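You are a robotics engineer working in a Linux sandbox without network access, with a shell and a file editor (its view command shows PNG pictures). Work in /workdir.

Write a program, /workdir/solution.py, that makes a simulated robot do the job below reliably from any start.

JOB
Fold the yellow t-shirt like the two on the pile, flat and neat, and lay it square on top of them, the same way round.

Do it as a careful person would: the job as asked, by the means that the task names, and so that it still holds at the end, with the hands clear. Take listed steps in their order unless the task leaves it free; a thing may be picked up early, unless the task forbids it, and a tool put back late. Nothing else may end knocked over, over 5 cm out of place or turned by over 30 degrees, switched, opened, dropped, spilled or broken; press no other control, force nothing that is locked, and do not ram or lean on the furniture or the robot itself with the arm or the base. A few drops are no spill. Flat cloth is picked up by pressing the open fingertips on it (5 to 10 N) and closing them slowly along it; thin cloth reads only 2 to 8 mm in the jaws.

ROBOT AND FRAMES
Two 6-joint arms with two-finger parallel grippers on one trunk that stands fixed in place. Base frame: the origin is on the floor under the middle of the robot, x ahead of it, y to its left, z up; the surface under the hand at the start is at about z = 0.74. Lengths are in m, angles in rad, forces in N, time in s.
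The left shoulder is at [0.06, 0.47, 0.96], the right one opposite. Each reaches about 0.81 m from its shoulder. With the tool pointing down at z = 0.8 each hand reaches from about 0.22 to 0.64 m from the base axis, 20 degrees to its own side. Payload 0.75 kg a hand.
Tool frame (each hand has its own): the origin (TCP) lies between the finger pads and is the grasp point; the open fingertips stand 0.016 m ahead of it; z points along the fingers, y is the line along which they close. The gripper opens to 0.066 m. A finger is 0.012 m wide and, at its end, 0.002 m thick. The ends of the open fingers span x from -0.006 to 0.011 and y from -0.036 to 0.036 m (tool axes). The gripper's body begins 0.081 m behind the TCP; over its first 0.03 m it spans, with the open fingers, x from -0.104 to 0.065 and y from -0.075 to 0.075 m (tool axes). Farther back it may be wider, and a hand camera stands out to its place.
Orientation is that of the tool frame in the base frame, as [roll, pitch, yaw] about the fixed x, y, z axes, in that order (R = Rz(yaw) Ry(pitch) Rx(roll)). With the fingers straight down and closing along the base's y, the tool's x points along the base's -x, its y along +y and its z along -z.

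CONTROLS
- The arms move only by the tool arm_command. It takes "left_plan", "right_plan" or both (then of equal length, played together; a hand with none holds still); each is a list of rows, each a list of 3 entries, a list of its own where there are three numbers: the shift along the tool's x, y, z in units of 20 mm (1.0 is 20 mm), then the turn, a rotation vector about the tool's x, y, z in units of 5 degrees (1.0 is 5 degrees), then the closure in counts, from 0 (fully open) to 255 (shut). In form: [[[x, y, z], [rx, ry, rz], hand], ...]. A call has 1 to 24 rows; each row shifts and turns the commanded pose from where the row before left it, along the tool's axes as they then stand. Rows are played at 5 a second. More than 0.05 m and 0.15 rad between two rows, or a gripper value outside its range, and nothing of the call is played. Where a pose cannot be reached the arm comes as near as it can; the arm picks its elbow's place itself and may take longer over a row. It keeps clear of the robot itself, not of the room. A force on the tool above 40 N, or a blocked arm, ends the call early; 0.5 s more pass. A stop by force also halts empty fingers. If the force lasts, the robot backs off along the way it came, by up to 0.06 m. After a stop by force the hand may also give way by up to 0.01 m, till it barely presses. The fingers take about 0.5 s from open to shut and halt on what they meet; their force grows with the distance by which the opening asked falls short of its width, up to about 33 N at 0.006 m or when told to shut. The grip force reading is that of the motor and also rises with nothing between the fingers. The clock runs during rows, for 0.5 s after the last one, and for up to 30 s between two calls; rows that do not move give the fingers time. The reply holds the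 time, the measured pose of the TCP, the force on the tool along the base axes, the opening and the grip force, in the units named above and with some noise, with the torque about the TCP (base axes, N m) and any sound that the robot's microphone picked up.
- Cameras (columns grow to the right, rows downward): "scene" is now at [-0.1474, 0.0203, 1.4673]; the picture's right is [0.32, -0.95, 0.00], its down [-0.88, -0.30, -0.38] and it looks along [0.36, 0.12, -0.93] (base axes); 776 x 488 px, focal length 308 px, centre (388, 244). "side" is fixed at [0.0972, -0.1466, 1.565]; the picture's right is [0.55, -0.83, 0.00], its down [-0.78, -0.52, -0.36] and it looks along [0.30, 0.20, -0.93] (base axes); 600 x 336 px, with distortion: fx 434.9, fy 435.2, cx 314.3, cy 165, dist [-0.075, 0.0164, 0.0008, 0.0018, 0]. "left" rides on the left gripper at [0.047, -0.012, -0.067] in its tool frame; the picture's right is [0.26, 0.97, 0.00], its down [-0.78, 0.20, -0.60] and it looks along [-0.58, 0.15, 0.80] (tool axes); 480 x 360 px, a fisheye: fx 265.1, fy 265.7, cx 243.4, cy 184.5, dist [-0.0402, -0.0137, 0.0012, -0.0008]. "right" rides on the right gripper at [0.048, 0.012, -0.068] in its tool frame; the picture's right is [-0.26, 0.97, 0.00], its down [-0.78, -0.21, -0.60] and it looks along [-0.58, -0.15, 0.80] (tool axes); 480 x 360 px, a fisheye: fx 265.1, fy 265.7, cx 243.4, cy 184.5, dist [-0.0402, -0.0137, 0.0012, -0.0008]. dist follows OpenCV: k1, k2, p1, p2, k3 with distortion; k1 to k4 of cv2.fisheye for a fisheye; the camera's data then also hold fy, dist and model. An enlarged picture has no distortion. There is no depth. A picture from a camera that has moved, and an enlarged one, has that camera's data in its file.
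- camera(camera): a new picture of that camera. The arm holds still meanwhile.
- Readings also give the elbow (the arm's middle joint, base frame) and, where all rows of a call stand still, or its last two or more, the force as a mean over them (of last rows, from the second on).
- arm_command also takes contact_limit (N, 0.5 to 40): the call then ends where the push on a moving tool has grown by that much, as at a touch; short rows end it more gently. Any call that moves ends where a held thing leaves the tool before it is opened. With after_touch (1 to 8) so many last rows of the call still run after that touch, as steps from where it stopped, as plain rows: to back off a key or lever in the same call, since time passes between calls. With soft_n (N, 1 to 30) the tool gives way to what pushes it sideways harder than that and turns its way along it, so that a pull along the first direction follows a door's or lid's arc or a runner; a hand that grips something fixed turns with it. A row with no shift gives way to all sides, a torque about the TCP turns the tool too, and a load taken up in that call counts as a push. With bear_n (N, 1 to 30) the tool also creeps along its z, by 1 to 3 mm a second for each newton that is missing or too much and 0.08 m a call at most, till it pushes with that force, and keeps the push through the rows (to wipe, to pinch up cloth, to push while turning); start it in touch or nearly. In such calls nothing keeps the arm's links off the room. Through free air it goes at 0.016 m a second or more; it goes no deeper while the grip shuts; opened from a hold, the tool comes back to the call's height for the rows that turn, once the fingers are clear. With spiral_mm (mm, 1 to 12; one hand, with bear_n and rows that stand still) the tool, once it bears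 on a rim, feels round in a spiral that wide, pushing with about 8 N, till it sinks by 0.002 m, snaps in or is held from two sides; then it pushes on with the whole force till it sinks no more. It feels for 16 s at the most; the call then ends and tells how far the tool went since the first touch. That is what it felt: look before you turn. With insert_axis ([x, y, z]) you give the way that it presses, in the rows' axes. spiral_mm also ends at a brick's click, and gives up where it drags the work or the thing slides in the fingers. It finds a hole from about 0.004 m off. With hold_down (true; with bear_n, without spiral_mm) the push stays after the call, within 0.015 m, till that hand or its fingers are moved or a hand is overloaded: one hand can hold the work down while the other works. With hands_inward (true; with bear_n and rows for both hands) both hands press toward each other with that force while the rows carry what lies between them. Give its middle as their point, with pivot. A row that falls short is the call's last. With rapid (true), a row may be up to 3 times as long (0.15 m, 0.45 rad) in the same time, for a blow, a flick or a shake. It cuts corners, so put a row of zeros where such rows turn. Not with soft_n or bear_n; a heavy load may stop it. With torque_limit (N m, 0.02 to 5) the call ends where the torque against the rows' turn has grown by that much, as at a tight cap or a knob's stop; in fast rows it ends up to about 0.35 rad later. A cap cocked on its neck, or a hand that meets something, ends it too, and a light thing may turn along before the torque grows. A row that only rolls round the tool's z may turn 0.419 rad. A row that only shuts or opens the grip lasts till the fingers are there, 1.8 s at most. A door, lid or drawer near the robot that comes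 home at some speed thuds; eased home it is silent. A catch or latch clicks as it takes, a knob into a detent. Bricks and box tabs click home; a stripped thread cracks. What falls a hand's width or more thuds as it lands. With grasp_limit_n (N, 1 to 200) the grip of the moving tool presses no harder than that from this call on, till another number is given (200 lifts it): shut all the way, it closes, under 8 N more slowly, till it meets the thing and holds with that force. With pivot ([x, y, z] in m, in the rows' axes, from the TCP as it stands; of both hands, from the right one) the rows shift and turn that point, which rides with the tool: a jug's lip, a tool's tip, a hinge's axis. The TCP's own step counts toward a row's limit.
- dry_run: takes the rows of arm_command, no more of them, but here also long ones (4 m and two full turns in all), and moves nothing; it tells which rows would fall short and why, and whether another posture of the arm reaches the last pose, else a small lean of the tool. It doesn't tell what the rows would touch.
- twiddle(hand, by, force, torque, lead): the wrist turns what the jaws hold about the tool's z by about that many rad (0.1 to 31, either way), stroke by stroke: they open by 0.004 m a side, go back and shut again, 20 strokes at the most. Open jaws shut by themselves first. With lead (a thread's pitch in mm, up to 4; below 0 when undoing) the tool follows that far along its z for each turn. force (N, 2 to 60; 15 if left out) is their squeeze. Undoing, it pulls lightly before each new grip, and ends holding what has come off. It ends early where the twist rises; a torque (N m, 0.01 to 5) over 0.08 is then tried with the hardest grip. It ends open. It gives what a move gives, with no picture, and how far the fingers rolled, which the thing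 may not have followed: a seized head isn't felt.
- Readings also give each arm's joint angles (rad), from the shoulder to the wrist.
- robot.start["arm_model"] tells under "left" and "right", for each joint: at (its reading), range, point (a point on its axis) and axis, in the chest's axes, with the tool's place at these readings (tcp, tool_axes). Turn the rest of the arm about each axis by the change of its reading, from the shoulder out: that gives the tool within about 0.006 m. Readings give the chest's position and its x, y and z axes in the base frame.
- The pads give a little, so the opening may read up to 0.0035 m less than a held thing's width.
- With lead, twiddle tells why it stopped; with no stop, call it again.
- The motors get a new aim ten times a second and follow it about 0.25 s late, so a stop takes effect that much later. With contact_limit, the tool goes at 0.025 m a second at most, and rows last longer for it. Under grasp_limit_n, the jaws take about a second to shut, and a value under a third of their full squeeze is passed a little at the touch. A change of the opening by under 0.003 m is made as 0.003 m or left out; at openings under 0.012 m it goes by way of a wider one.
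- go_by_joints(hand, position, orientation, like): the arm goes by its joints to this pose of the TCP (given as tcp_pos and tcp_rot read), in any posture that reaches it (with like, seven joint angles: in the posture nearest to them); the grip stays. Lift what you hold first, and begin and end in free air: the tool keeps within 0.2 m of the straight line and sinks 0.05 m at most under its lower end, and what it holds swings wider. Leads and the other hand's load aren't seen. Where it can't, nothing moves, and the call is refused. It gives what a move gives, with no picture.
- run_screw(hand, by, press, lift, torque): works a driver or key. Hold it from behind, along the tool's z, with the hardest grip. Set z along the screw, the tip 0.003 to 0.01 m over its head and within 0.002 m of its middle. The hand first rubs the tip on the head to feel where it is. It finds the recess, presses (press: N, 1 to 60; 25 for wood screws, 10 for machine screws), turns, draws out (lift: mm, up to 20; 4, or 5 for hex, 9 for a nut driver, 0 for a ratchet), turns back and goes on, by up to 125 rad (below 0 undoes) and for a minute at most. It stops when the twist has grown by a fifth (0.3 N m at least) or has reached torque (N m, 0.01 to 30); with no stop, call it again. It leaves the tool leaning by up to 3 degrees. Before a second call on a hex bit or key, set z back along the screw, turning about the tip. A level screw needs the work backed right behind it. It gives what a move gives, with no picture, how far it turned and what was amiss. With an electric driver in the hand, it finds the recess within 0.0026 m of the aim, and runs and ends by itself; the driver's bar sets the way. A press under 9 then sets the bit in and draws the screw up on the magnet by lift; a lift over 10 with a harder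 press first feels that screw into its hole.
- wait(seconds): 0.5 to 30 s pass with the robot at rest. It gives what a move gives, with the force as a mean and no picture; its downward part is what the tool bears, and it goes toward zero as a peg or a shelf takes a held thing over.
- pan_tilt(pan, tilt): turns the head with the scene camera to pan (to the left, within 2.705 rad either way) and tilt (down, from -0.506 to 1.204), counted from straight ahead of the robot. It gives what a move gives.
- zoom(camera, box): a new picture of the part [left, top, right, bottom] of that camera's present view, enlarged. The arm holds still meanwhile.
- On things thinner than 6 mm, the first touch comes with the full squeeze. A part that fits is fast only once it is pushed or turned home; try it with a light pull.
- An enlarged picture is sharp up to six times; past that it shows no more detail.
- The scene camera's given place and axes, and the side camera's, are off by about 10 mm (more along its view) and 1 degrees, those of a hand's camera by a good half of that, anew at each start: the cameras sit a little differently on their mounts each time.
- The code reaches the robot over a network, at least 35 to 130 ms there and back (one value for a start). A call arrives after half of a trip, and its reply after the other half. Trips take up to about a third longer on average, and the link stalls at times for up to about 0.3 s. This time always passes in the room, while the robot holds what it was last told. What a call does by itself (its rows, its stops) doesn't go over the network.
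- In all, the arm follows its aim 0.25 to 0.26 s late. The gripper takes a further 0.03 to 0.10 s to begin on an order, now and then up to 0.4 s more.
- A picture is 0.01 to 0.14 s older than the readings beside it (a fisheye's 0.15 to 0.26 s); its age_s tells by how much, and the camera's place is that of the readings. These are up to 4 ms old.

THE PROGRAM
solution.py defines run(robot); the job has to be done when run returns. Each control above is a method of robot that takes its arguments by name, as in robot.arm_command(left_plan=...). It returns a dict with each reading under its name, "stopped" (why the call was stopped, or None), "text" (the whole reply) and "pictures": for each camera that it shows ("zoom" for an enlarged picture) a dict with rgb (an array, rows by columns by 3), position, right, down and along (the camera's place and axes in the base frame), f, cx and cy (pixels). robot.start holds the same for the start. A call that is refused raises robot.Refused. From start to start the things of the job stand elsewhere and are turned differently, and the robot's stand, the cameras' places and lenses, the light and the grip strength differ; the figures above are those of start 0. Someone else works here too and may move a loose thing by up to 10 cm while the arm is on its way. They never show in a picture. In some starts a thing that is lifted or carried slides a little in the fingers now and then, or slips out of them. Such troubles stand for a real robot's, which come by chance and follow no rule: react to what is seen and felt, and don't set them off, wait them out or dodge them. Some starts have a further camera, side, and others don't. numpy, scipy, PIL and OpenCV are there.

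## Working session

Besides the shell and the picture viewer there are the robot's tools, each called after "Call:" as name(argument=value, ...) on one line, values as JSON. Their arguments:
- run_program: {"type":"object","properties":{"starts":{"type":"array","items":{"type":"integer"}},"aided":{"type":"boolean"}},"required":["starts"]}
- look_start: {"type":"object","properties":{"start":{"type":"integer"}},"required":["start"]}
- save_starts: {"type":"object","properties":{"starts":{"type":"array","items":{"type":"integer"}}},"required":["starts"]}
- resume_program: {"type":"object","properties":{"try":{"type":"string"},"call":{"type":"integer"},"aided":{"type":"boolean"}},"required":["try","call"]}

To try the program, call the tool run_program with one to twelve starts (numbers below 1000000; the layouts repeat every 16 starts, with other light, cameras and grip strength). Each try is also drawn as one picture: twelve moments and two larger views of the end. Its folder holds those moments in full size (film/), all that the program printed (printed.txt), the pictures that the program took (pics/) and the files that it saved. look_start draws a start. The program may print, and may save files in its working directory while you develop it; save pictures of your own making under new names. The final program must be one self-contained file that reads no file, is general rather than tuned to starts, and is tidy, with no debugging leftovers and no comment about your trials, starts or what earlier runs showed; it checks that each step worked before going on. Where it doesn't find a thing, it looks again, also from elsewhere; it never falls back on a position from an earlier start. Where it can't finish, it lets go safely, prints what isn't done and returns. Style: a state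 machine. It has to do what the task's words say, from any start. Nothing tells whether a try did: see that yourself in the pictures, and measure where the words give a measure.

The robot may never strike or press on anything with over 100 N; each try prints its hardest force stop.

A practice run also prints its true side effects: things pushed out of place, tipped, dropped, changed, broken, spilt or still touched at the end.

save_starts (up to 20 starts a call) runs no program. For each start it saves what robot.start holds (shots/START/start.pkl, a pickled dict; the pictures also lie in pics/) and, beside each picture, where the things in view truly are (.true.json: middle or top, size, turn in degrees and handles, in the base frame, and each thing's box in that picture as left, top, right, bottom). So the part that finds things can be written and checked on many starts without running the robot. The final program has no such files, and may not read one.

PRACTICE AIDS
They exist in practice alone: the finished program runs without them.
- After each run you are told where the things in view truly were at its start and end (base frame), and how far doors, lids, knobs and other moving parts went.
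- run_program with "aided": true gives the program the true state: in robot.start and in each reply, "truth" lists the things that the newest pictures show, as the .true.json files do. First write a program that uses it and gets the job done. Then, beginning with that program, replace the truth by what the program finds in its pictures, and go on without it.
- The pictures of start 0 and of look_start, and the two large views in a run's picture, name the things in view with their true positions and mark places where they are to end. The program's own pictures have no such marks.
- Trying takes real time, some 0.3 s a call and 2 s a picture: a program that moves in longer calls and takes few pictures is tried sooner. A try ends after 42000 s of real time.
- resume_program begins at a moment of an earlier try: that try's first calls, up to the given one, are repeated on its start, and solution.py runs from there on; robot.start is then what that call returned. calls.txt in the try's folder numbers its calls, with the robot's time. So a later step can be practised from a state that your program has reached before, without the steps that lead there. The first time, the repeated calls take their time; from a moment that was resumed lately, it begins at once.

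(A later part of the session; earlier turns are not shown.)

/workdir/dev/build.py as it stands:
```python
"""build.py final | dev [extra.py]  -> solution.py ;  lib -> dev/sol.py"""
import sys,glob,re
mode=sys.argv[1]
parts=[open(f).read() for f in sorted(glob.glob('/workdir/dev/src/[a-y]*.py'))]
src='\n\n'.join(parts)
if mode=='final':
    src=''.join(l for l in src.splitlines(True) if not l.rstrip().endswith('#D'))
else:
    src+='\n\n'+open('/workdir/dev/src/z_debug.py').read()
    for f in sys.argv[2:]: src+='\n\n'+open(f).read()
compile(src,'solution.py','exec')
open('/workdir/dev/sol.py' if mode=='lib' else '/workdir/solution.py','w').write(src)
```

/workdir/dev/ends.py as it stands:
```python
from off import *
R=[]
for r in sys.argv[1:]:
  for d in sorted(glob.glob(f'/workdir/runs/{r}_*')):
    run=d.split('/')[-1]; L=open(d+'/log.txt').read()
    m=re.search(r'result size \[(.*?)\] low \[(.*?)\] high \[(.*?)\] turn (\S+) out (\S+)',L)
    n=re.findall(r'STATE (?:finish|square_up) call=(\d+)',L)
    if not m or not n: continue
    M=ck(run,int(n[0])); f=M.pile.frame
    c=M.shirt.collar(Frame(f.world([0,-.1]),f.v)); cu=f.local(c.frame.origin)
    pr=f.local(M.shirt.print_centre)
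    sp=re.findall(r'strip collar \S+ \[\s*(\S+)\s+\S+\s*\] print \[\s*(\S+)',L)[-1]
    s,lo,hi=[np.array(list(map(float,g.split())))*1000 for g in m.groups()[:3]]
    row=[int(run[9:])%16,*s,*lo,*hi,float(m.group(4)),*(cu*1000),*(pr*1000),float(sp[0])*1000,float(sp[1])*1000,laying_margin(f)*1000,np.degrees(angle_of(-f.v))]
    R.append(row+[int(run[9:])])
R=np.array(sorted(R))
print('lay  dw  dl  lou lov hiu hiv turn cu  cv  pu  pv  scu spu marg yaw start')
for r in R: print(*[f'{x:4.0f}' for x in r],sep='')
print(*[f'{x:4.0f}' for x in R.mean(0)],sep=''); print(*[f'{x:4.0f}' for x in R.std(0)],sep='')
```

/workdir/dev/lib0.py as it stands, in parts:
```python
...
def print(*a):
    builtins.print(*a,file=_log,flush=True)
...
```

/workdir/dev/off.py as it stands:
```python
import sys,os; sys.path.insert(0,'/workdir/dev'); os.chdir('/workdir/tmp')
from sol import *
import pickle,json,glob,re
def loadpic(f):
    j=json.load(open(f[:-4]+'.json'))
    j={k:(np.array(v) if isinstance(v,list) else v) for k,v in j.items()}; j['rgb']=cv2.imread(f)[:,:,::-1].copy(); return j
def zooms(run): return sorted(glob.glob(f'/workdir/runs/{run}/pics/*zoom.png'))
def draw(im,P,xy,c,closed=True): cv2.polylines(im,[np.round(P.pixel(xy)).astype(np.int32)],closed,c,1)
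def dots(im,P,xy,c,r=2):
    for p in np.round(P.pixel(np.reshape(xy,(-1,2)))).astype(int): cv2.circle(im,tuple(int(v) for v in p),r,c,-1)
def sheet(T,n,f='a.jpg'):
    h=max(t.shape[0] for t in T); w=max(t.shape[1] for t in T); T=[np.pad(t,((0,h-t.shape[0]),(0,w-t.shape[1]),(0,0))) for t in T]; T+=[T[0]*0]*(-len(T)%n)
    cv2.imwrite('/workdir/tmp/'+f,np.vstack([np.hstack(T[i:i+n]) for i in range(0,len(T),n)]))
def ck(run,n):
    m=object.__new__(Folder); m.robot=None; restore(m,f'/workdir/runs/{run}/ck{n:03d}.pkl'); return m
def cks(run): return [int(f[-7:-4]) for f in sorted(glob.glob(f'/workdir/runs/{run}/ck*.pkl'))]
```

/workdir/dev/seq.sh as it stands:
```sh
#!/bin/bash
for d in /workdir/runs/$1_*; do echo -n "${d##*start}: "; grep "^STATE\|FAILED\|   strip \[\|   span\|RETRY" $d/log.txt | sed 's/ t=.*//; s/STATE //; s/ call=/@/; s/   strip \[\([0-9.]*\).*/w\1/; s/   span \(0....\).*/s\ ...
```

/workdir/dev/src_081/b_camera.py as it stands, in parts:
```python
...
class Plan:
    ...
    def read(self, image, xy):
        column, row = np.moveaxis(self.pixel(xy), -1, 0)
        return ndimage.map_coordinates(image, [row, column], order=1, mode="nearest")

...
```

View /workdir/tmp/a.jpg

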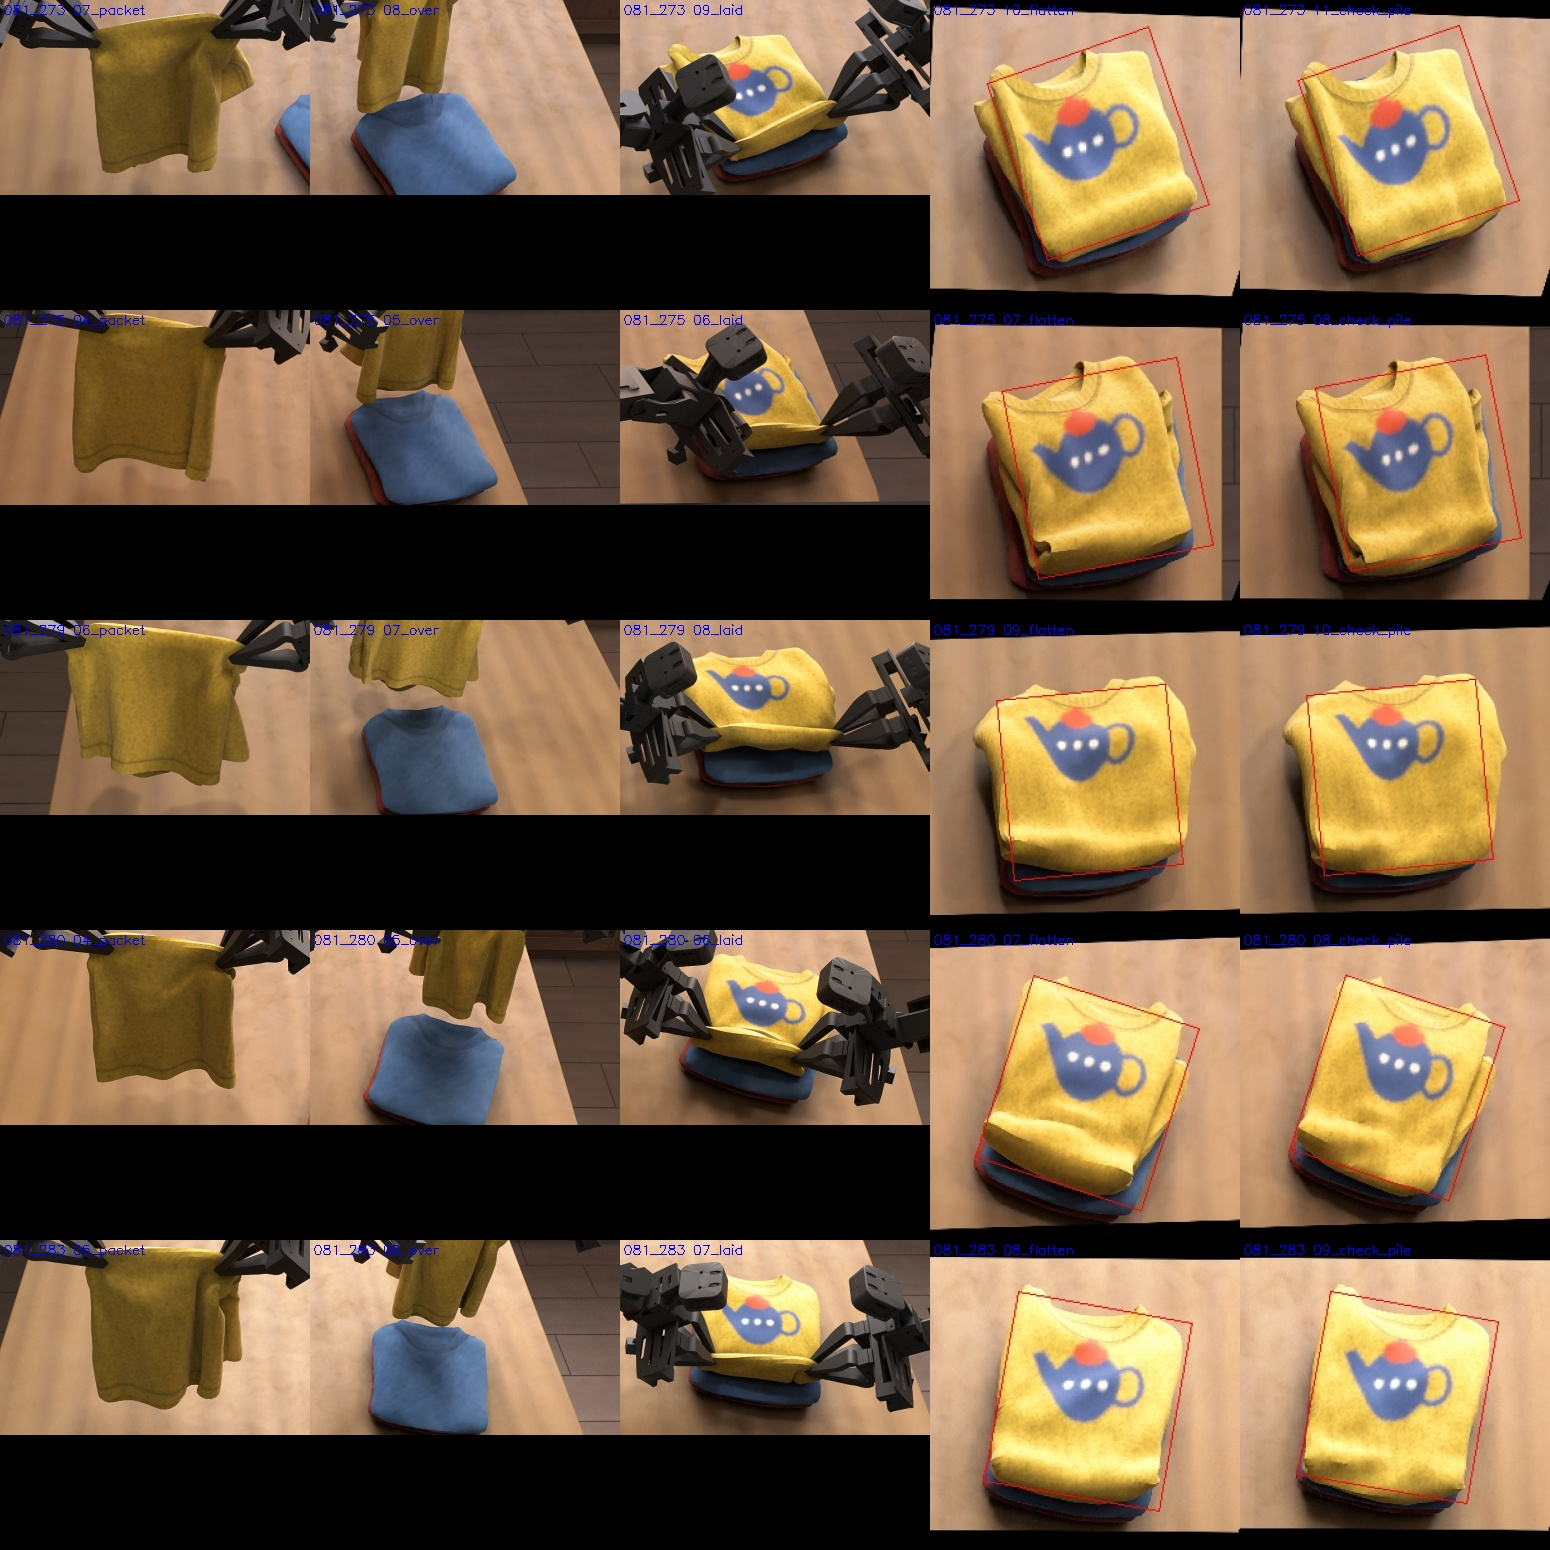

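```bash
cd /workdir/dev; python3 build.py lib x_par.py; python3 ends.py 069 074 076 079 080 081 2>&1 | tail -70; grep -n "STACK =" src_0{69,74,75,76,79}/e_plan.py
```

```text
lay  dw  dl  lou lov hiu hiv turn cu  cv  pu  pv  scu spu marg yaw start
   0  10  11   7  -5  17   6  -8  13-103   9  -9   7  -6  13  -7 256
   0  14  14  -5   2   9  16  -1  -2 -98   6 -13   0  -2  16  -6 192
   0  18  14  -7   1  11  15  -4   1-101   6  -4   7  -2  14  -7 176
   0  21   8 -17  -4   4   3  -2  -3-100   2 -18   2  -4  17  -7 272
   1 -11   2   2  14  -9  17  -1 -21 -88 -12  -1 -23 -21  22  17 177
   1  -5   9  -1   9  -6  18   2 -23 -93 -16   3 -19 -21  35  17 193
   1  -1   3 -13   7 -14  10   2 -23 -94 -16   4 -27 -24  43  19 273
   1   1   1  -3  12  -2  13  -2 -12 -89   4  -4 -11 -11  28  17 241
   2  -4   3 -11  -3 -16   0   2 -22 -99 -13 -21  -4 -11  20  17 226
   2   5   4  -7   3  -2   7  -5 -25 -97  -1 -21  -9  -7  23  16 274
   2   6   9  -9  12  -3  21  -2   9 -87   6  -6   8   2  19  16 194
   2  15   9 -21   2  -6  11  -2 -25 -97 -17 -21  13  -1  20  16 178
   3  -6  19  -0  -1  -6  17  -2  -3-103   8 -16  10  -2  15  11 195
   3  -5  10 -15  -2 -20   8   1 -28 -92 -20 -10 -12 -12  19  11 275
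   4   2   6   1  -1   3   5   1   5-100  11 -14   7   1  17  -2 212
   4   5  16  -9  -4  -4  12   3 -13-101   6 -19  24   7  21  -2 276
   4   6   9 -15   4  -8  12  -0   0 -95  -1  -9  14   2  22  -2 196
   4  17  19 -21   1  -5  20   2  -1 -99  11  -8  20  14  21  -2 180
   5  12  -4  -8  -0   4  -5  -4  -3 -97   7 -31  19   2  54   8 277
   5  14  10  -4   2  10  12 -10   6 -96   9 -10   3  -1  52   8 181
   5  14  10  -4   2  10  12  -4  10 -99  14 -12   8  -1  49   9 197
   5  16  13 -12  -6   4   7   7 -21-101  -3 -16  -0  -4  50  10 213
   6  -4  16  10   8   5  24  -4 -12 -89   4  -7  -7   1  35 -14 198
   6   1  17  -1  -2   1  16  -1  -5-103  -4 -16  10   1  35 -14 278
   6   9  10  -7   3   3  13   4 -15 -90 -11  -5  -1  -9  36 -13 214
   6  27  15 -10   4  16  19   9   2 -94   7  -7  24  11  34 -14 182
   7  28  12 -10  -2  18  10   2  -8-102  -7 -21   1 -16  73   7 199
   7  30   6 -14  -2  16   4   2  -6 -99 -12 -33 -14 -21  45   5 279
   8  -1  10  -1  -3  -2   6  -1  11-102   0 -33  13  -2  39 -19 184
   8   5   6  -3   0   2   6   1  -4-101 -10 -20   6   2  39 -18 280
   8   7  -4  -8   4  -1  -0  -6 -24 -98 -13 -22 -17 -13  40 -18 216
   9  -4  12 -13  -9 -17   3   1 -35-100 -11 -11  -4  -4  13  12 217
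   9  17   6  -8  -6   9  -0  -2 -25-105 -17 -19 -12  -9  11  12 281
   9  19  15 -20   1  -0  16   3  22 -98  19  -7  18  12   9  12 185
  11  -4   8  -3   1  -7   9   0 -21 -98  -9 -10 -10  -7  40 -10 283
  11   3   6  -1   2   2   8  -2  -5 -98  -3 -17  -4  -8  42  -8 219
  11  20  14  -7   3  13  16  -4   1 -98   1  -8  18   0  40 -10 187
  12  12   4  -8  -6   3  -2  -2  13-105   5  -9  11  -2  56  22 284
  13   9  19   3  -2  12  16  -4 -15-102  -7  -8 -15 -13  32  19 189
  13  11   4  -3   2   8   6   0 -21 -98 -11  -4   3 -13  33  18 285
  14  -6   9  -4  -3 -10   7  -2 -10-100 -10 -11  -4  -8  10   8 222
  14  -4   1   0   2  -4   2  -2  11-101   9 -20  14   2   8   8 270
  14   7   5 -13  -2  -7   2   1 -11 -98  -4 -10  20   1  10   9 254
  15  -3  12  -4  -2  -7   9   0  -1-101   4 -20 -13  -6  96   7 239
  15  11  14 -13  -0  -2  13   2  -1-100   5 -12  19  -0  92   9 191
  15  14  16 -17  -8  -2   8   9 -11-100  -4 -19  -1   0  95  10 223
   7   8   9  -7   1   0  10  -0  -8 -98  -2 -13   2  -4  34   4 226
   5  10   6   7   5   9   7   4  13   4  10   8  13   8  22  12  39
src_069/e_plan.py:13:STACK = [(-0.115, 0.228), (-0.115, 0.193), (-0.113, 0.168), (-0.088, 0.145), (0.042, 0.05), (0.067, 0.028)]
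src_074/e_plan.py:13:STACK = [(-0.115, 0.228), (-0.115, 0.193), (-0.113, 0.168), (-0.088, 0.145), (0.042, 0.05), (0.067, 0.028)]
src_075/e_plan.py:13:STACK = [(-0.115, 0.228), (-0.115, 0.193), (-0.113, 0.168), (-0.088, 0.145), (0.042, 0.05), (0.067, 0.028)]
src_076/e_plan.py:13:STACK = [(-0.117, 0.223), (-0.117, 0.188), (-0.115, 0.163), (-0.091, 0.14), (0.035, 0.05), (0.06, 0.028)]
src_079/e_plan.py:13:STACK = [(-0.117, 0.223), (-0.117, 0.188), (-0.115, 0.163), (-0.091, 0.14), (0.035, 0.05), (0.06, 0.028)]
```

```bash
cd /workdir/dev; python3 ends.py 069 074 076 079 080 081 > ../tmp/ends.txt; python3 - <<'EOF'
import numpy as np,re
rows=[l for l in open('/workdir/tmp/ends.txt').read().splitlines()[1:-2]]
R=np.array([[float(l[i:i+4]) for i in range(0,68,4)] for l in rows])
n='lay dw dl lou lov hiu hiv turn cu cv pu pv scu spu marg yaw start'.split(); D=dict(zip(n,R.T))
def reg(y,xs,name):
    X=np.column_stack([np.ones(len(y))]+[D[x] for x in xs]); b=np.linalg.lstsq(X,y,rcond=None)[0]; r=y-X@b
    se=np.sqrt(np.diag(np.linalg.inv(X.T@X))*r.var()); print(name,'sd',y.std().round(1),'->',r.std().round(1),dict(zip(['1']+xs,zip(b.round(2),se.round(2)))))
D['im']=np.maximum(30-D['marg'],0)
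c=(D['lou']+D['hiu'])/2
for y,nm in((c,'centre'),(D['cu'],'cu'),(D['cu']-c,'cu-c'),(D['pu'],'pu'),(D['dw'],'dw'),(D['turn'],'turn')): reg(y,['yaw','im','scu'],nm)
EOF
./seq.sh 076 | cut -c1-420; grep -A12 "STATE hang_by_edge" ../runs/076_start215/log.txt | grep -v "^  \." | cut -c1-200
```

```text
centre sd 6.4 -> 5.9 {'1': (np.float64(-1.6), np.float64(1.15)), 'yaw': (np.float64(-0.16), np.float64(0.08)), 'im': (np.float64(-0.17), np.float64(0.12)), 'scu': (np.float64(-0.01), np.float64(0.07))}
cu sd 13.1 -> 10.4 {'1': (np.float64(-8.39), np.float64(2.03)), 'yaw': (np.float64(-0.11), np.float64(0.14)), 'im': (np.float64(0.0), np.float64(0.21)), 'scu': (np.float64(0.58), np.float64(0.13))}
cu-c sd 12.3 -> 9.4 {'1': (np.float64(-6.79), np.float64(1.84)), 'yaw': (np.float64(0.05), np.float64(0.12)), 'im': (np.float64(0.17), np.float64(0.19)), 'scu': (np.float64(0.59), np.float64(0.11))}
pu sd 9.6 -> 7.5 {'1': (np.float64(-2.89), np.float64(1.47)), 'yaw': (np.float64(-0.0), np.float64(0.1)), 'im': (np.float64(0.05), np.float64(0.15)), 'scu': (np.float64(0.45), np.float64(0.09))}
dw sd 9.9 -> 9.0 {'1': (np.float64(8.67), np.float64(1.76)), 'yaw': (np.float64(0.02), np.float64(0.12)), 'im': (np.float64(-0.29), np.float64(0.18)), 'scu': (np.float64(0.32), np.float64(0.11))}
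turn sd 3.7 -> 3.6 {'1': (np.float64(-0.21), np.float64(0.71)), 'yaw': (np.float64(0.03), np.float64(0.05)), 'im': (np.float64(-0.08), np.float64(0.07)), 'scu': (np.float64(0.05), np.float64(0.04))}
212: assess@8 open_heap@12 spread@18 s0.387 lay_open@26 assess@28 hang_by_ends@32 spread@38 s0.388 lay_open@42 assess@44 hang_by_crease@48 stretch_crease@54 s0.345 check_strip@65 w0.16 hang_by_edge@69 unfold_side@75 check_side@79 hang_by_crease@83 stretch_crease@89 s0.337 check_strip@99 w0.162 take_strip@103 lay_on_pile@109 flatten@119 check_pile@126 
213: assess@8 open_heap@12 spread@18 s0.387 lay_open@26 assess@28 hang_by_crease@32 stretch_crease@38 s0.349 check_strip@49 w0.162 hang_by_edge@53 R['right'] unfold_side@65 check_side@69 hang_by_crease@73 stretch_crease@79 s0.345 check_strip@90 w0.161 fetch_pile@94 check_strip@97 w0.161 take_strip@101 R['left'] lay_on_pile@113 flatten@123 check_pile@132 return_pile@135 
214: assess@8 open_heap@12 spread@18 s0.386 lay_open@26 assess@28 hang_by_crease@32 stretch_crease@38 s0.346 check_strip@49 w0.16 hang_by_edge@53 unfold_side@59 check_side@63 hang_by_crease@67 stretch_crease@73 s0.338 check_strip@83 w0.165 take_strip@87 R['left'] lay_on_pile@99 flatten@109 check_pile@118 
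215: assess@8 open_heap@12 spread@19 s0.386 lay_open@27 assess@29 hang_by_crease@33 R['right'] stretch_crease@45 s0.321 check_strip@54 w0.165 hang_by_edge@58 unfold_side@64 check_side@68 assess@72 hang_by_ends@76 spread@82 !stopped in row 1 (right hand):! recover@85 assess@92 open_heap@96 spread@102 s0.380 lay_open@108 assess@110 open_heap@114 spread@120 s0.388 lay_open@124 assess@126 open_heap@130 spread@137 s0.387 
216: assess@8 open_heap@12 spread@19 s0.388 lay_open@27 assess@29 hang_by_crease@33 R['left'] stretch_crease@45 s0.345 check_strip@56 w0.151 hang_by_edge@60 unfold_side@67 check_side@71 hang_by_crease@75 stretch_crease@81 s0.352 check_strip@92 w0.159 take_strip@96 R['right'] lay_on_pile@108 flatten@118 check_pile@125 
217: assess@8 open_heap@12 draw_off_pile@12 assess@20 open_heap@24 spread@30 s0.386 lay_open@38 assess@40 hang_by_crease@44 stretch_crease@50 s0.338 check_strip@60 w0.163 hang_by_edge@64 unfold_side@70 check_side@74 hang_by_crease@78 stretch_crease@84 s0.335 check_strip@94 w0.162 take_strip@98 R['left'] lay_on_pile@116 flatten@126 check_pile@133 
219: assess@8 open_heap@12 spread@18 s0.386 lay_open@26 assess@28 hang_by_crease@32 stretch_crease@38 s0.336 check_strip@48 w0.157 fetch_pile@52 check_strip@55 w0.158 take_strip@59 R['left'] lay_on_pile@71 flatten@81 check_pile@88 return_pile@93 
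220: assess@8 open_heap@12 spread@18 s0.386 lay_open@26 assess@28 hang_by_crease@32 R['right'] stretch_crease@56 s0.348 check_strip@67 w0.166 hang_by_edge@71 unfold_side@77 check_side@81 assess@85 hang_by_ends@89 !the shirt lies out of reach ! draw_in@89 recover@95 assess@102 open_heap@106 R['right'] spread@117 s0.384 lay_open@123 assess@125 hang_by_ends@129 R['right'] spread@152 s0.212 s0.215 recover@162 assess@167 
221: assess@8 open_heap@12 spread@18 s0.387 lay_open@26 assess@28 hang_by_crease@32 stretch_crease@38 s0.350 check_strip@49 w0.176 hang_by_edge@53 unfold_side@59 check_side@63 hang_by_crease@67 R['right'] stretch_crease@91 s0.324 check_strip@100 w0.183 hang_by_edge@104 unfold_side@110 check_side@114 hang_by_crease@118 stretch_crease@124 s0.347 check_strip@135 w0.184 take_strip@139 R['right'] lay_on_pile@162 flatten@1
222: assess@8 open_heap@12 draw_off_pile@12 assess@20 open_heap@24 spread@30 s0.385 lay_open@38 assess@40 hang_by_crease@44 stretch_crease@50 s0.333 check_strip@60 w0.152 hang_by_edge@64 unfold_side@70 check_side@74 hang_by_crease@78 stretch_crease@84 s0.338 check_strip@94 w0.159 take_strip@98 R['left', 'right'] R['right'] lay_on_pile@116 flatten@126 check_pile@133 
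223: assess@8 open_heap@12 spread@18 s0.387 lay_open@26 assess@28 hang_by_crease@32 stretch_crease@38 s0.336 check_strip@48 w0.165 take_strip@52 R['left'] lay_on_pile@64 flatten@74 check_pile@83 
225: assess@8 open_heap@12 spread@18 s0.386 lay_open@26 assess@28 hang_by_crease@32 stretch_crease@38 s0.337 check_strip@48 w0.172 hang_by_edge@52 R['left'] unfold_side@68 check_side@72 assess@76 hang_by_hem@80 !the shirt lies out of reach ! draw_in@80 R['left'] recover@105 assess@112 hang_by_ends@116 R['left'] spread@133 s0.306 s0.307 s0.306 recover@155 assess@160 open_heap@164 
STATE hang_by_edge call=58 t=78.2 real=1323
   option -1 left 0.66 0.16 [0.68 0.12] [-1.  0.]
   pinch left meet [0.632 0.128] place [0.632 0.128] cost 0.55 fingers [ 0.338 -0.452 -0.825] y [ 0.801  0.598 -0.   ] right meet [0.325 0.126] place [0.325 0.126] cost 0.11 fingers [ 0.128  0.368 -0.
   roll left 0.6 T[0.15, 0.28, -0.15] right -0.8 T[0.03, 0.1, 0.09]
   depth left 0.0110 0.0110
   depth right 0.0110 0.0110
STATE unfold_side call=64 t=89.6 real=1552
```

```bash
cd /workdir/dev; diff src_076/e_plan.py src/e_plan.py | head -40; diff src_076/d_shirt.py src/d_shirt.py; grep -n "CREASE_GRIP" src_076/*; cat widths.py; python3 vs.py 6 260 076_start215:2,3,4,5 076_start220:2,3,4,5 076_start225:2,3,4,5 079_start231:2,3,4,5 079_start241:2,3,4,5 076_start221:2,3,4,5,6,7,8 076_start214:2,3,4,5
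```

```text
17a18
> PILE_ROOM = 0.04                                # that a grip needs beside the pile
44c45
<     return Grip(middle, along, 0.042, 0.0, 1.3, 0.0, 0.003 * inward)
---
>     return Grip(middle, along, 0.042, 0.0, 1.3, 0.0, 0.003 * inward, TWO_LAYERS)
68c69
<     clear = (in_pile.max(1) < 0.004) & (depth_in_deck(hull) < 0)
---
>     clear = (in_pile.max(1) < 0.004) & (depth_in(pile.corners(), grip.meet) < -PILE_ROOM) & (depth_in_deck(hull) < 0)
87a89,104
> def sliding_shift(choices, outline, table, pile):
>     """How to slide a shirt so that the hands can make one of these choices of grips; None where that does not help."""
>     options = []
>     for way, turn, grips in itertools.product((0.05, 0.08, 0.11, 0.15), np.radians(np.arange(0, 360, 30)), choices):
>         shift = way * heading(turn)
>         astray = max(-depth_in(table, outline + shift).min(), depth_in(pile.corners(0.02), outline + shift).max(), 0)
>         tried = [[postures_for(hand, grip._replace(meet=grip.meet + share * shift), pile)[:1]
>                   for hand, grip in grips.items()] for share in (0.6, 1.0)]
>         if astray < 0.06 and all(tried[0] + tried[1]):
>             options.append((cost_of(best for best, in tried[0]) + 5 * way + 40 * astray, shift, grips))
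>     for _, shift, grips in sorted(options, key=lambda option: option[0])[:12]:
>         if choose_postures({hand: grip._replace(meet=grip.meet + shift) for hand, grip in grips.items()}, pile):
>             return shift
>     return None
> 
> 
156c173
<     """The shortest slide along the pile's cross axis that brings it well within the reach of both hands."""
---
>     """The shortest slide, about along its cross axis, that brings the pile well within the reach of both hands."""
159,160c176,179
<     for enough, way in itertools.product((0.03, 0.01, 0.0, -0.01, -0.02), sorted(np.arange(-0.3, 0.3, 0.005), key=abs)):
<         shift = way * pile.frame.u
---
>     slides = sorted(itertools.product(np.arange(-0.3, 0.3, 0.005), (0.0, -0.25, 0.25)),
>                     key=lambda slide: abs(slide[0]) + 0.1 * abs(slide[1]))
>     for enough, (way, slant) in itertools.product((0.03, 0.01, 0.0, -0.01, -0.02), slides):
>         shift = way * heading(angle_of(pile.frame.u) + slant)
184a204,208
11c11
< CREASE_GRIP, HEM_GRIP = 0.085, 0.12             # the u of grips; a crease forms a little inside its grips
---
> HEM_GRIP = 0.12
src_076/d_shirt.py:11:CREASE_GRIP, HEM_GRIP = 0.085, 0.12             # the u of grips; a crease forms a little inside its grips
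src_076/f_machine.py:380:            u = side * np.clip(self.shirt.side_edge(frame, side, station, station)[0] - 0.014, 0.055, CREASE_GRIP)
import glob,re,sys,numpy as np
np.set_printoptions(precision=2,suppress=True,linewidth=200)
rows=[]
def parse(l):
    out={}
    for h,p,lag,F,o in re.findall(r'([lr]):\[([^\]]*)\] lag\[([^\]]*)\] F\[([^\]]*)\] o=([\d.]+)',l):
        out[h]=(np.array(p.split(),float),np.array(lag.split(),float),np.array(F.split(),float),float(o))
    return out
for r in sys.argv[1:]:
  for d in sorted(glob.glob(f'/workdir/runs/{r}_*')):
    L=open(d+'/log.txt').read()
    i=L.find('STATE hang_by_crease'); j=L.find('STATE stretch_crease',i); t=L.find('STATE tuck_sides',j); k=L.find('   edge',t)
    if min(i,j,t,k)<0 or 'FAILED' in L[i:k] or 'STATE assess' in L[i:k]: continue
    mv=lambda a,b:[parse(l) for l in L[a:b].splitlines() if l.startswith('  . ')]
    pin=mv(i,j); hang=mv(j,t)[-1]; tuck=mv(t,k); end=[x for x in tuck if len(x)==2 and x['l'][3]<12][-1]
    e=np.array([re.findall(r'-?\d+',l) for l in L[k:].splitlines()[:2]],float); w=e.sum(0)
    c='l' if hang['l'][0][0]>hang['r'][0][0] else 'r'; h='lr'.replace(c,'')
    row=[int(r),w[1:3].mean(),w[4:6].mean(),w[7:9].mean()]
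    for x in (c,h): row+=[1000*(pin[1][x][0][2]-.74),hang[x][1][2],end[x][1][2],hang[x][3],end[x][1][1]]
    row+=[1000*np.linalg.norm(hang['l'][0]-hang['r'][0])]
    rows.append(row); print(d[-12:].replace('start',''),c,np.round(row[1:],1))
R=np.array(rows); names='contact hanglag endlag thick ylag'.split()
for nm,col,off in (('collar',1,4),('hem',3,9)):
    y=R[:,col].copy()
    print(nm,'mean',y.mean().round(1),'sd',y.std().round(1),{n:round(np.corrcoef(y,R[:,off+i])[0,1],2) for i,n in enumerate(names)},'span',round(np.corrcoef(y,R[:,-1])[0,1],2))
    X=np.c_[np.ones(len(R)),R[:,off:off+4]]; b=np.linalg.lstsq(X,y,rcond=None)[0]; print('  ',b,'resid',(y-X@b).std().round(1))
print('corr',np.corrcoef(R[:,1:4].T))
```

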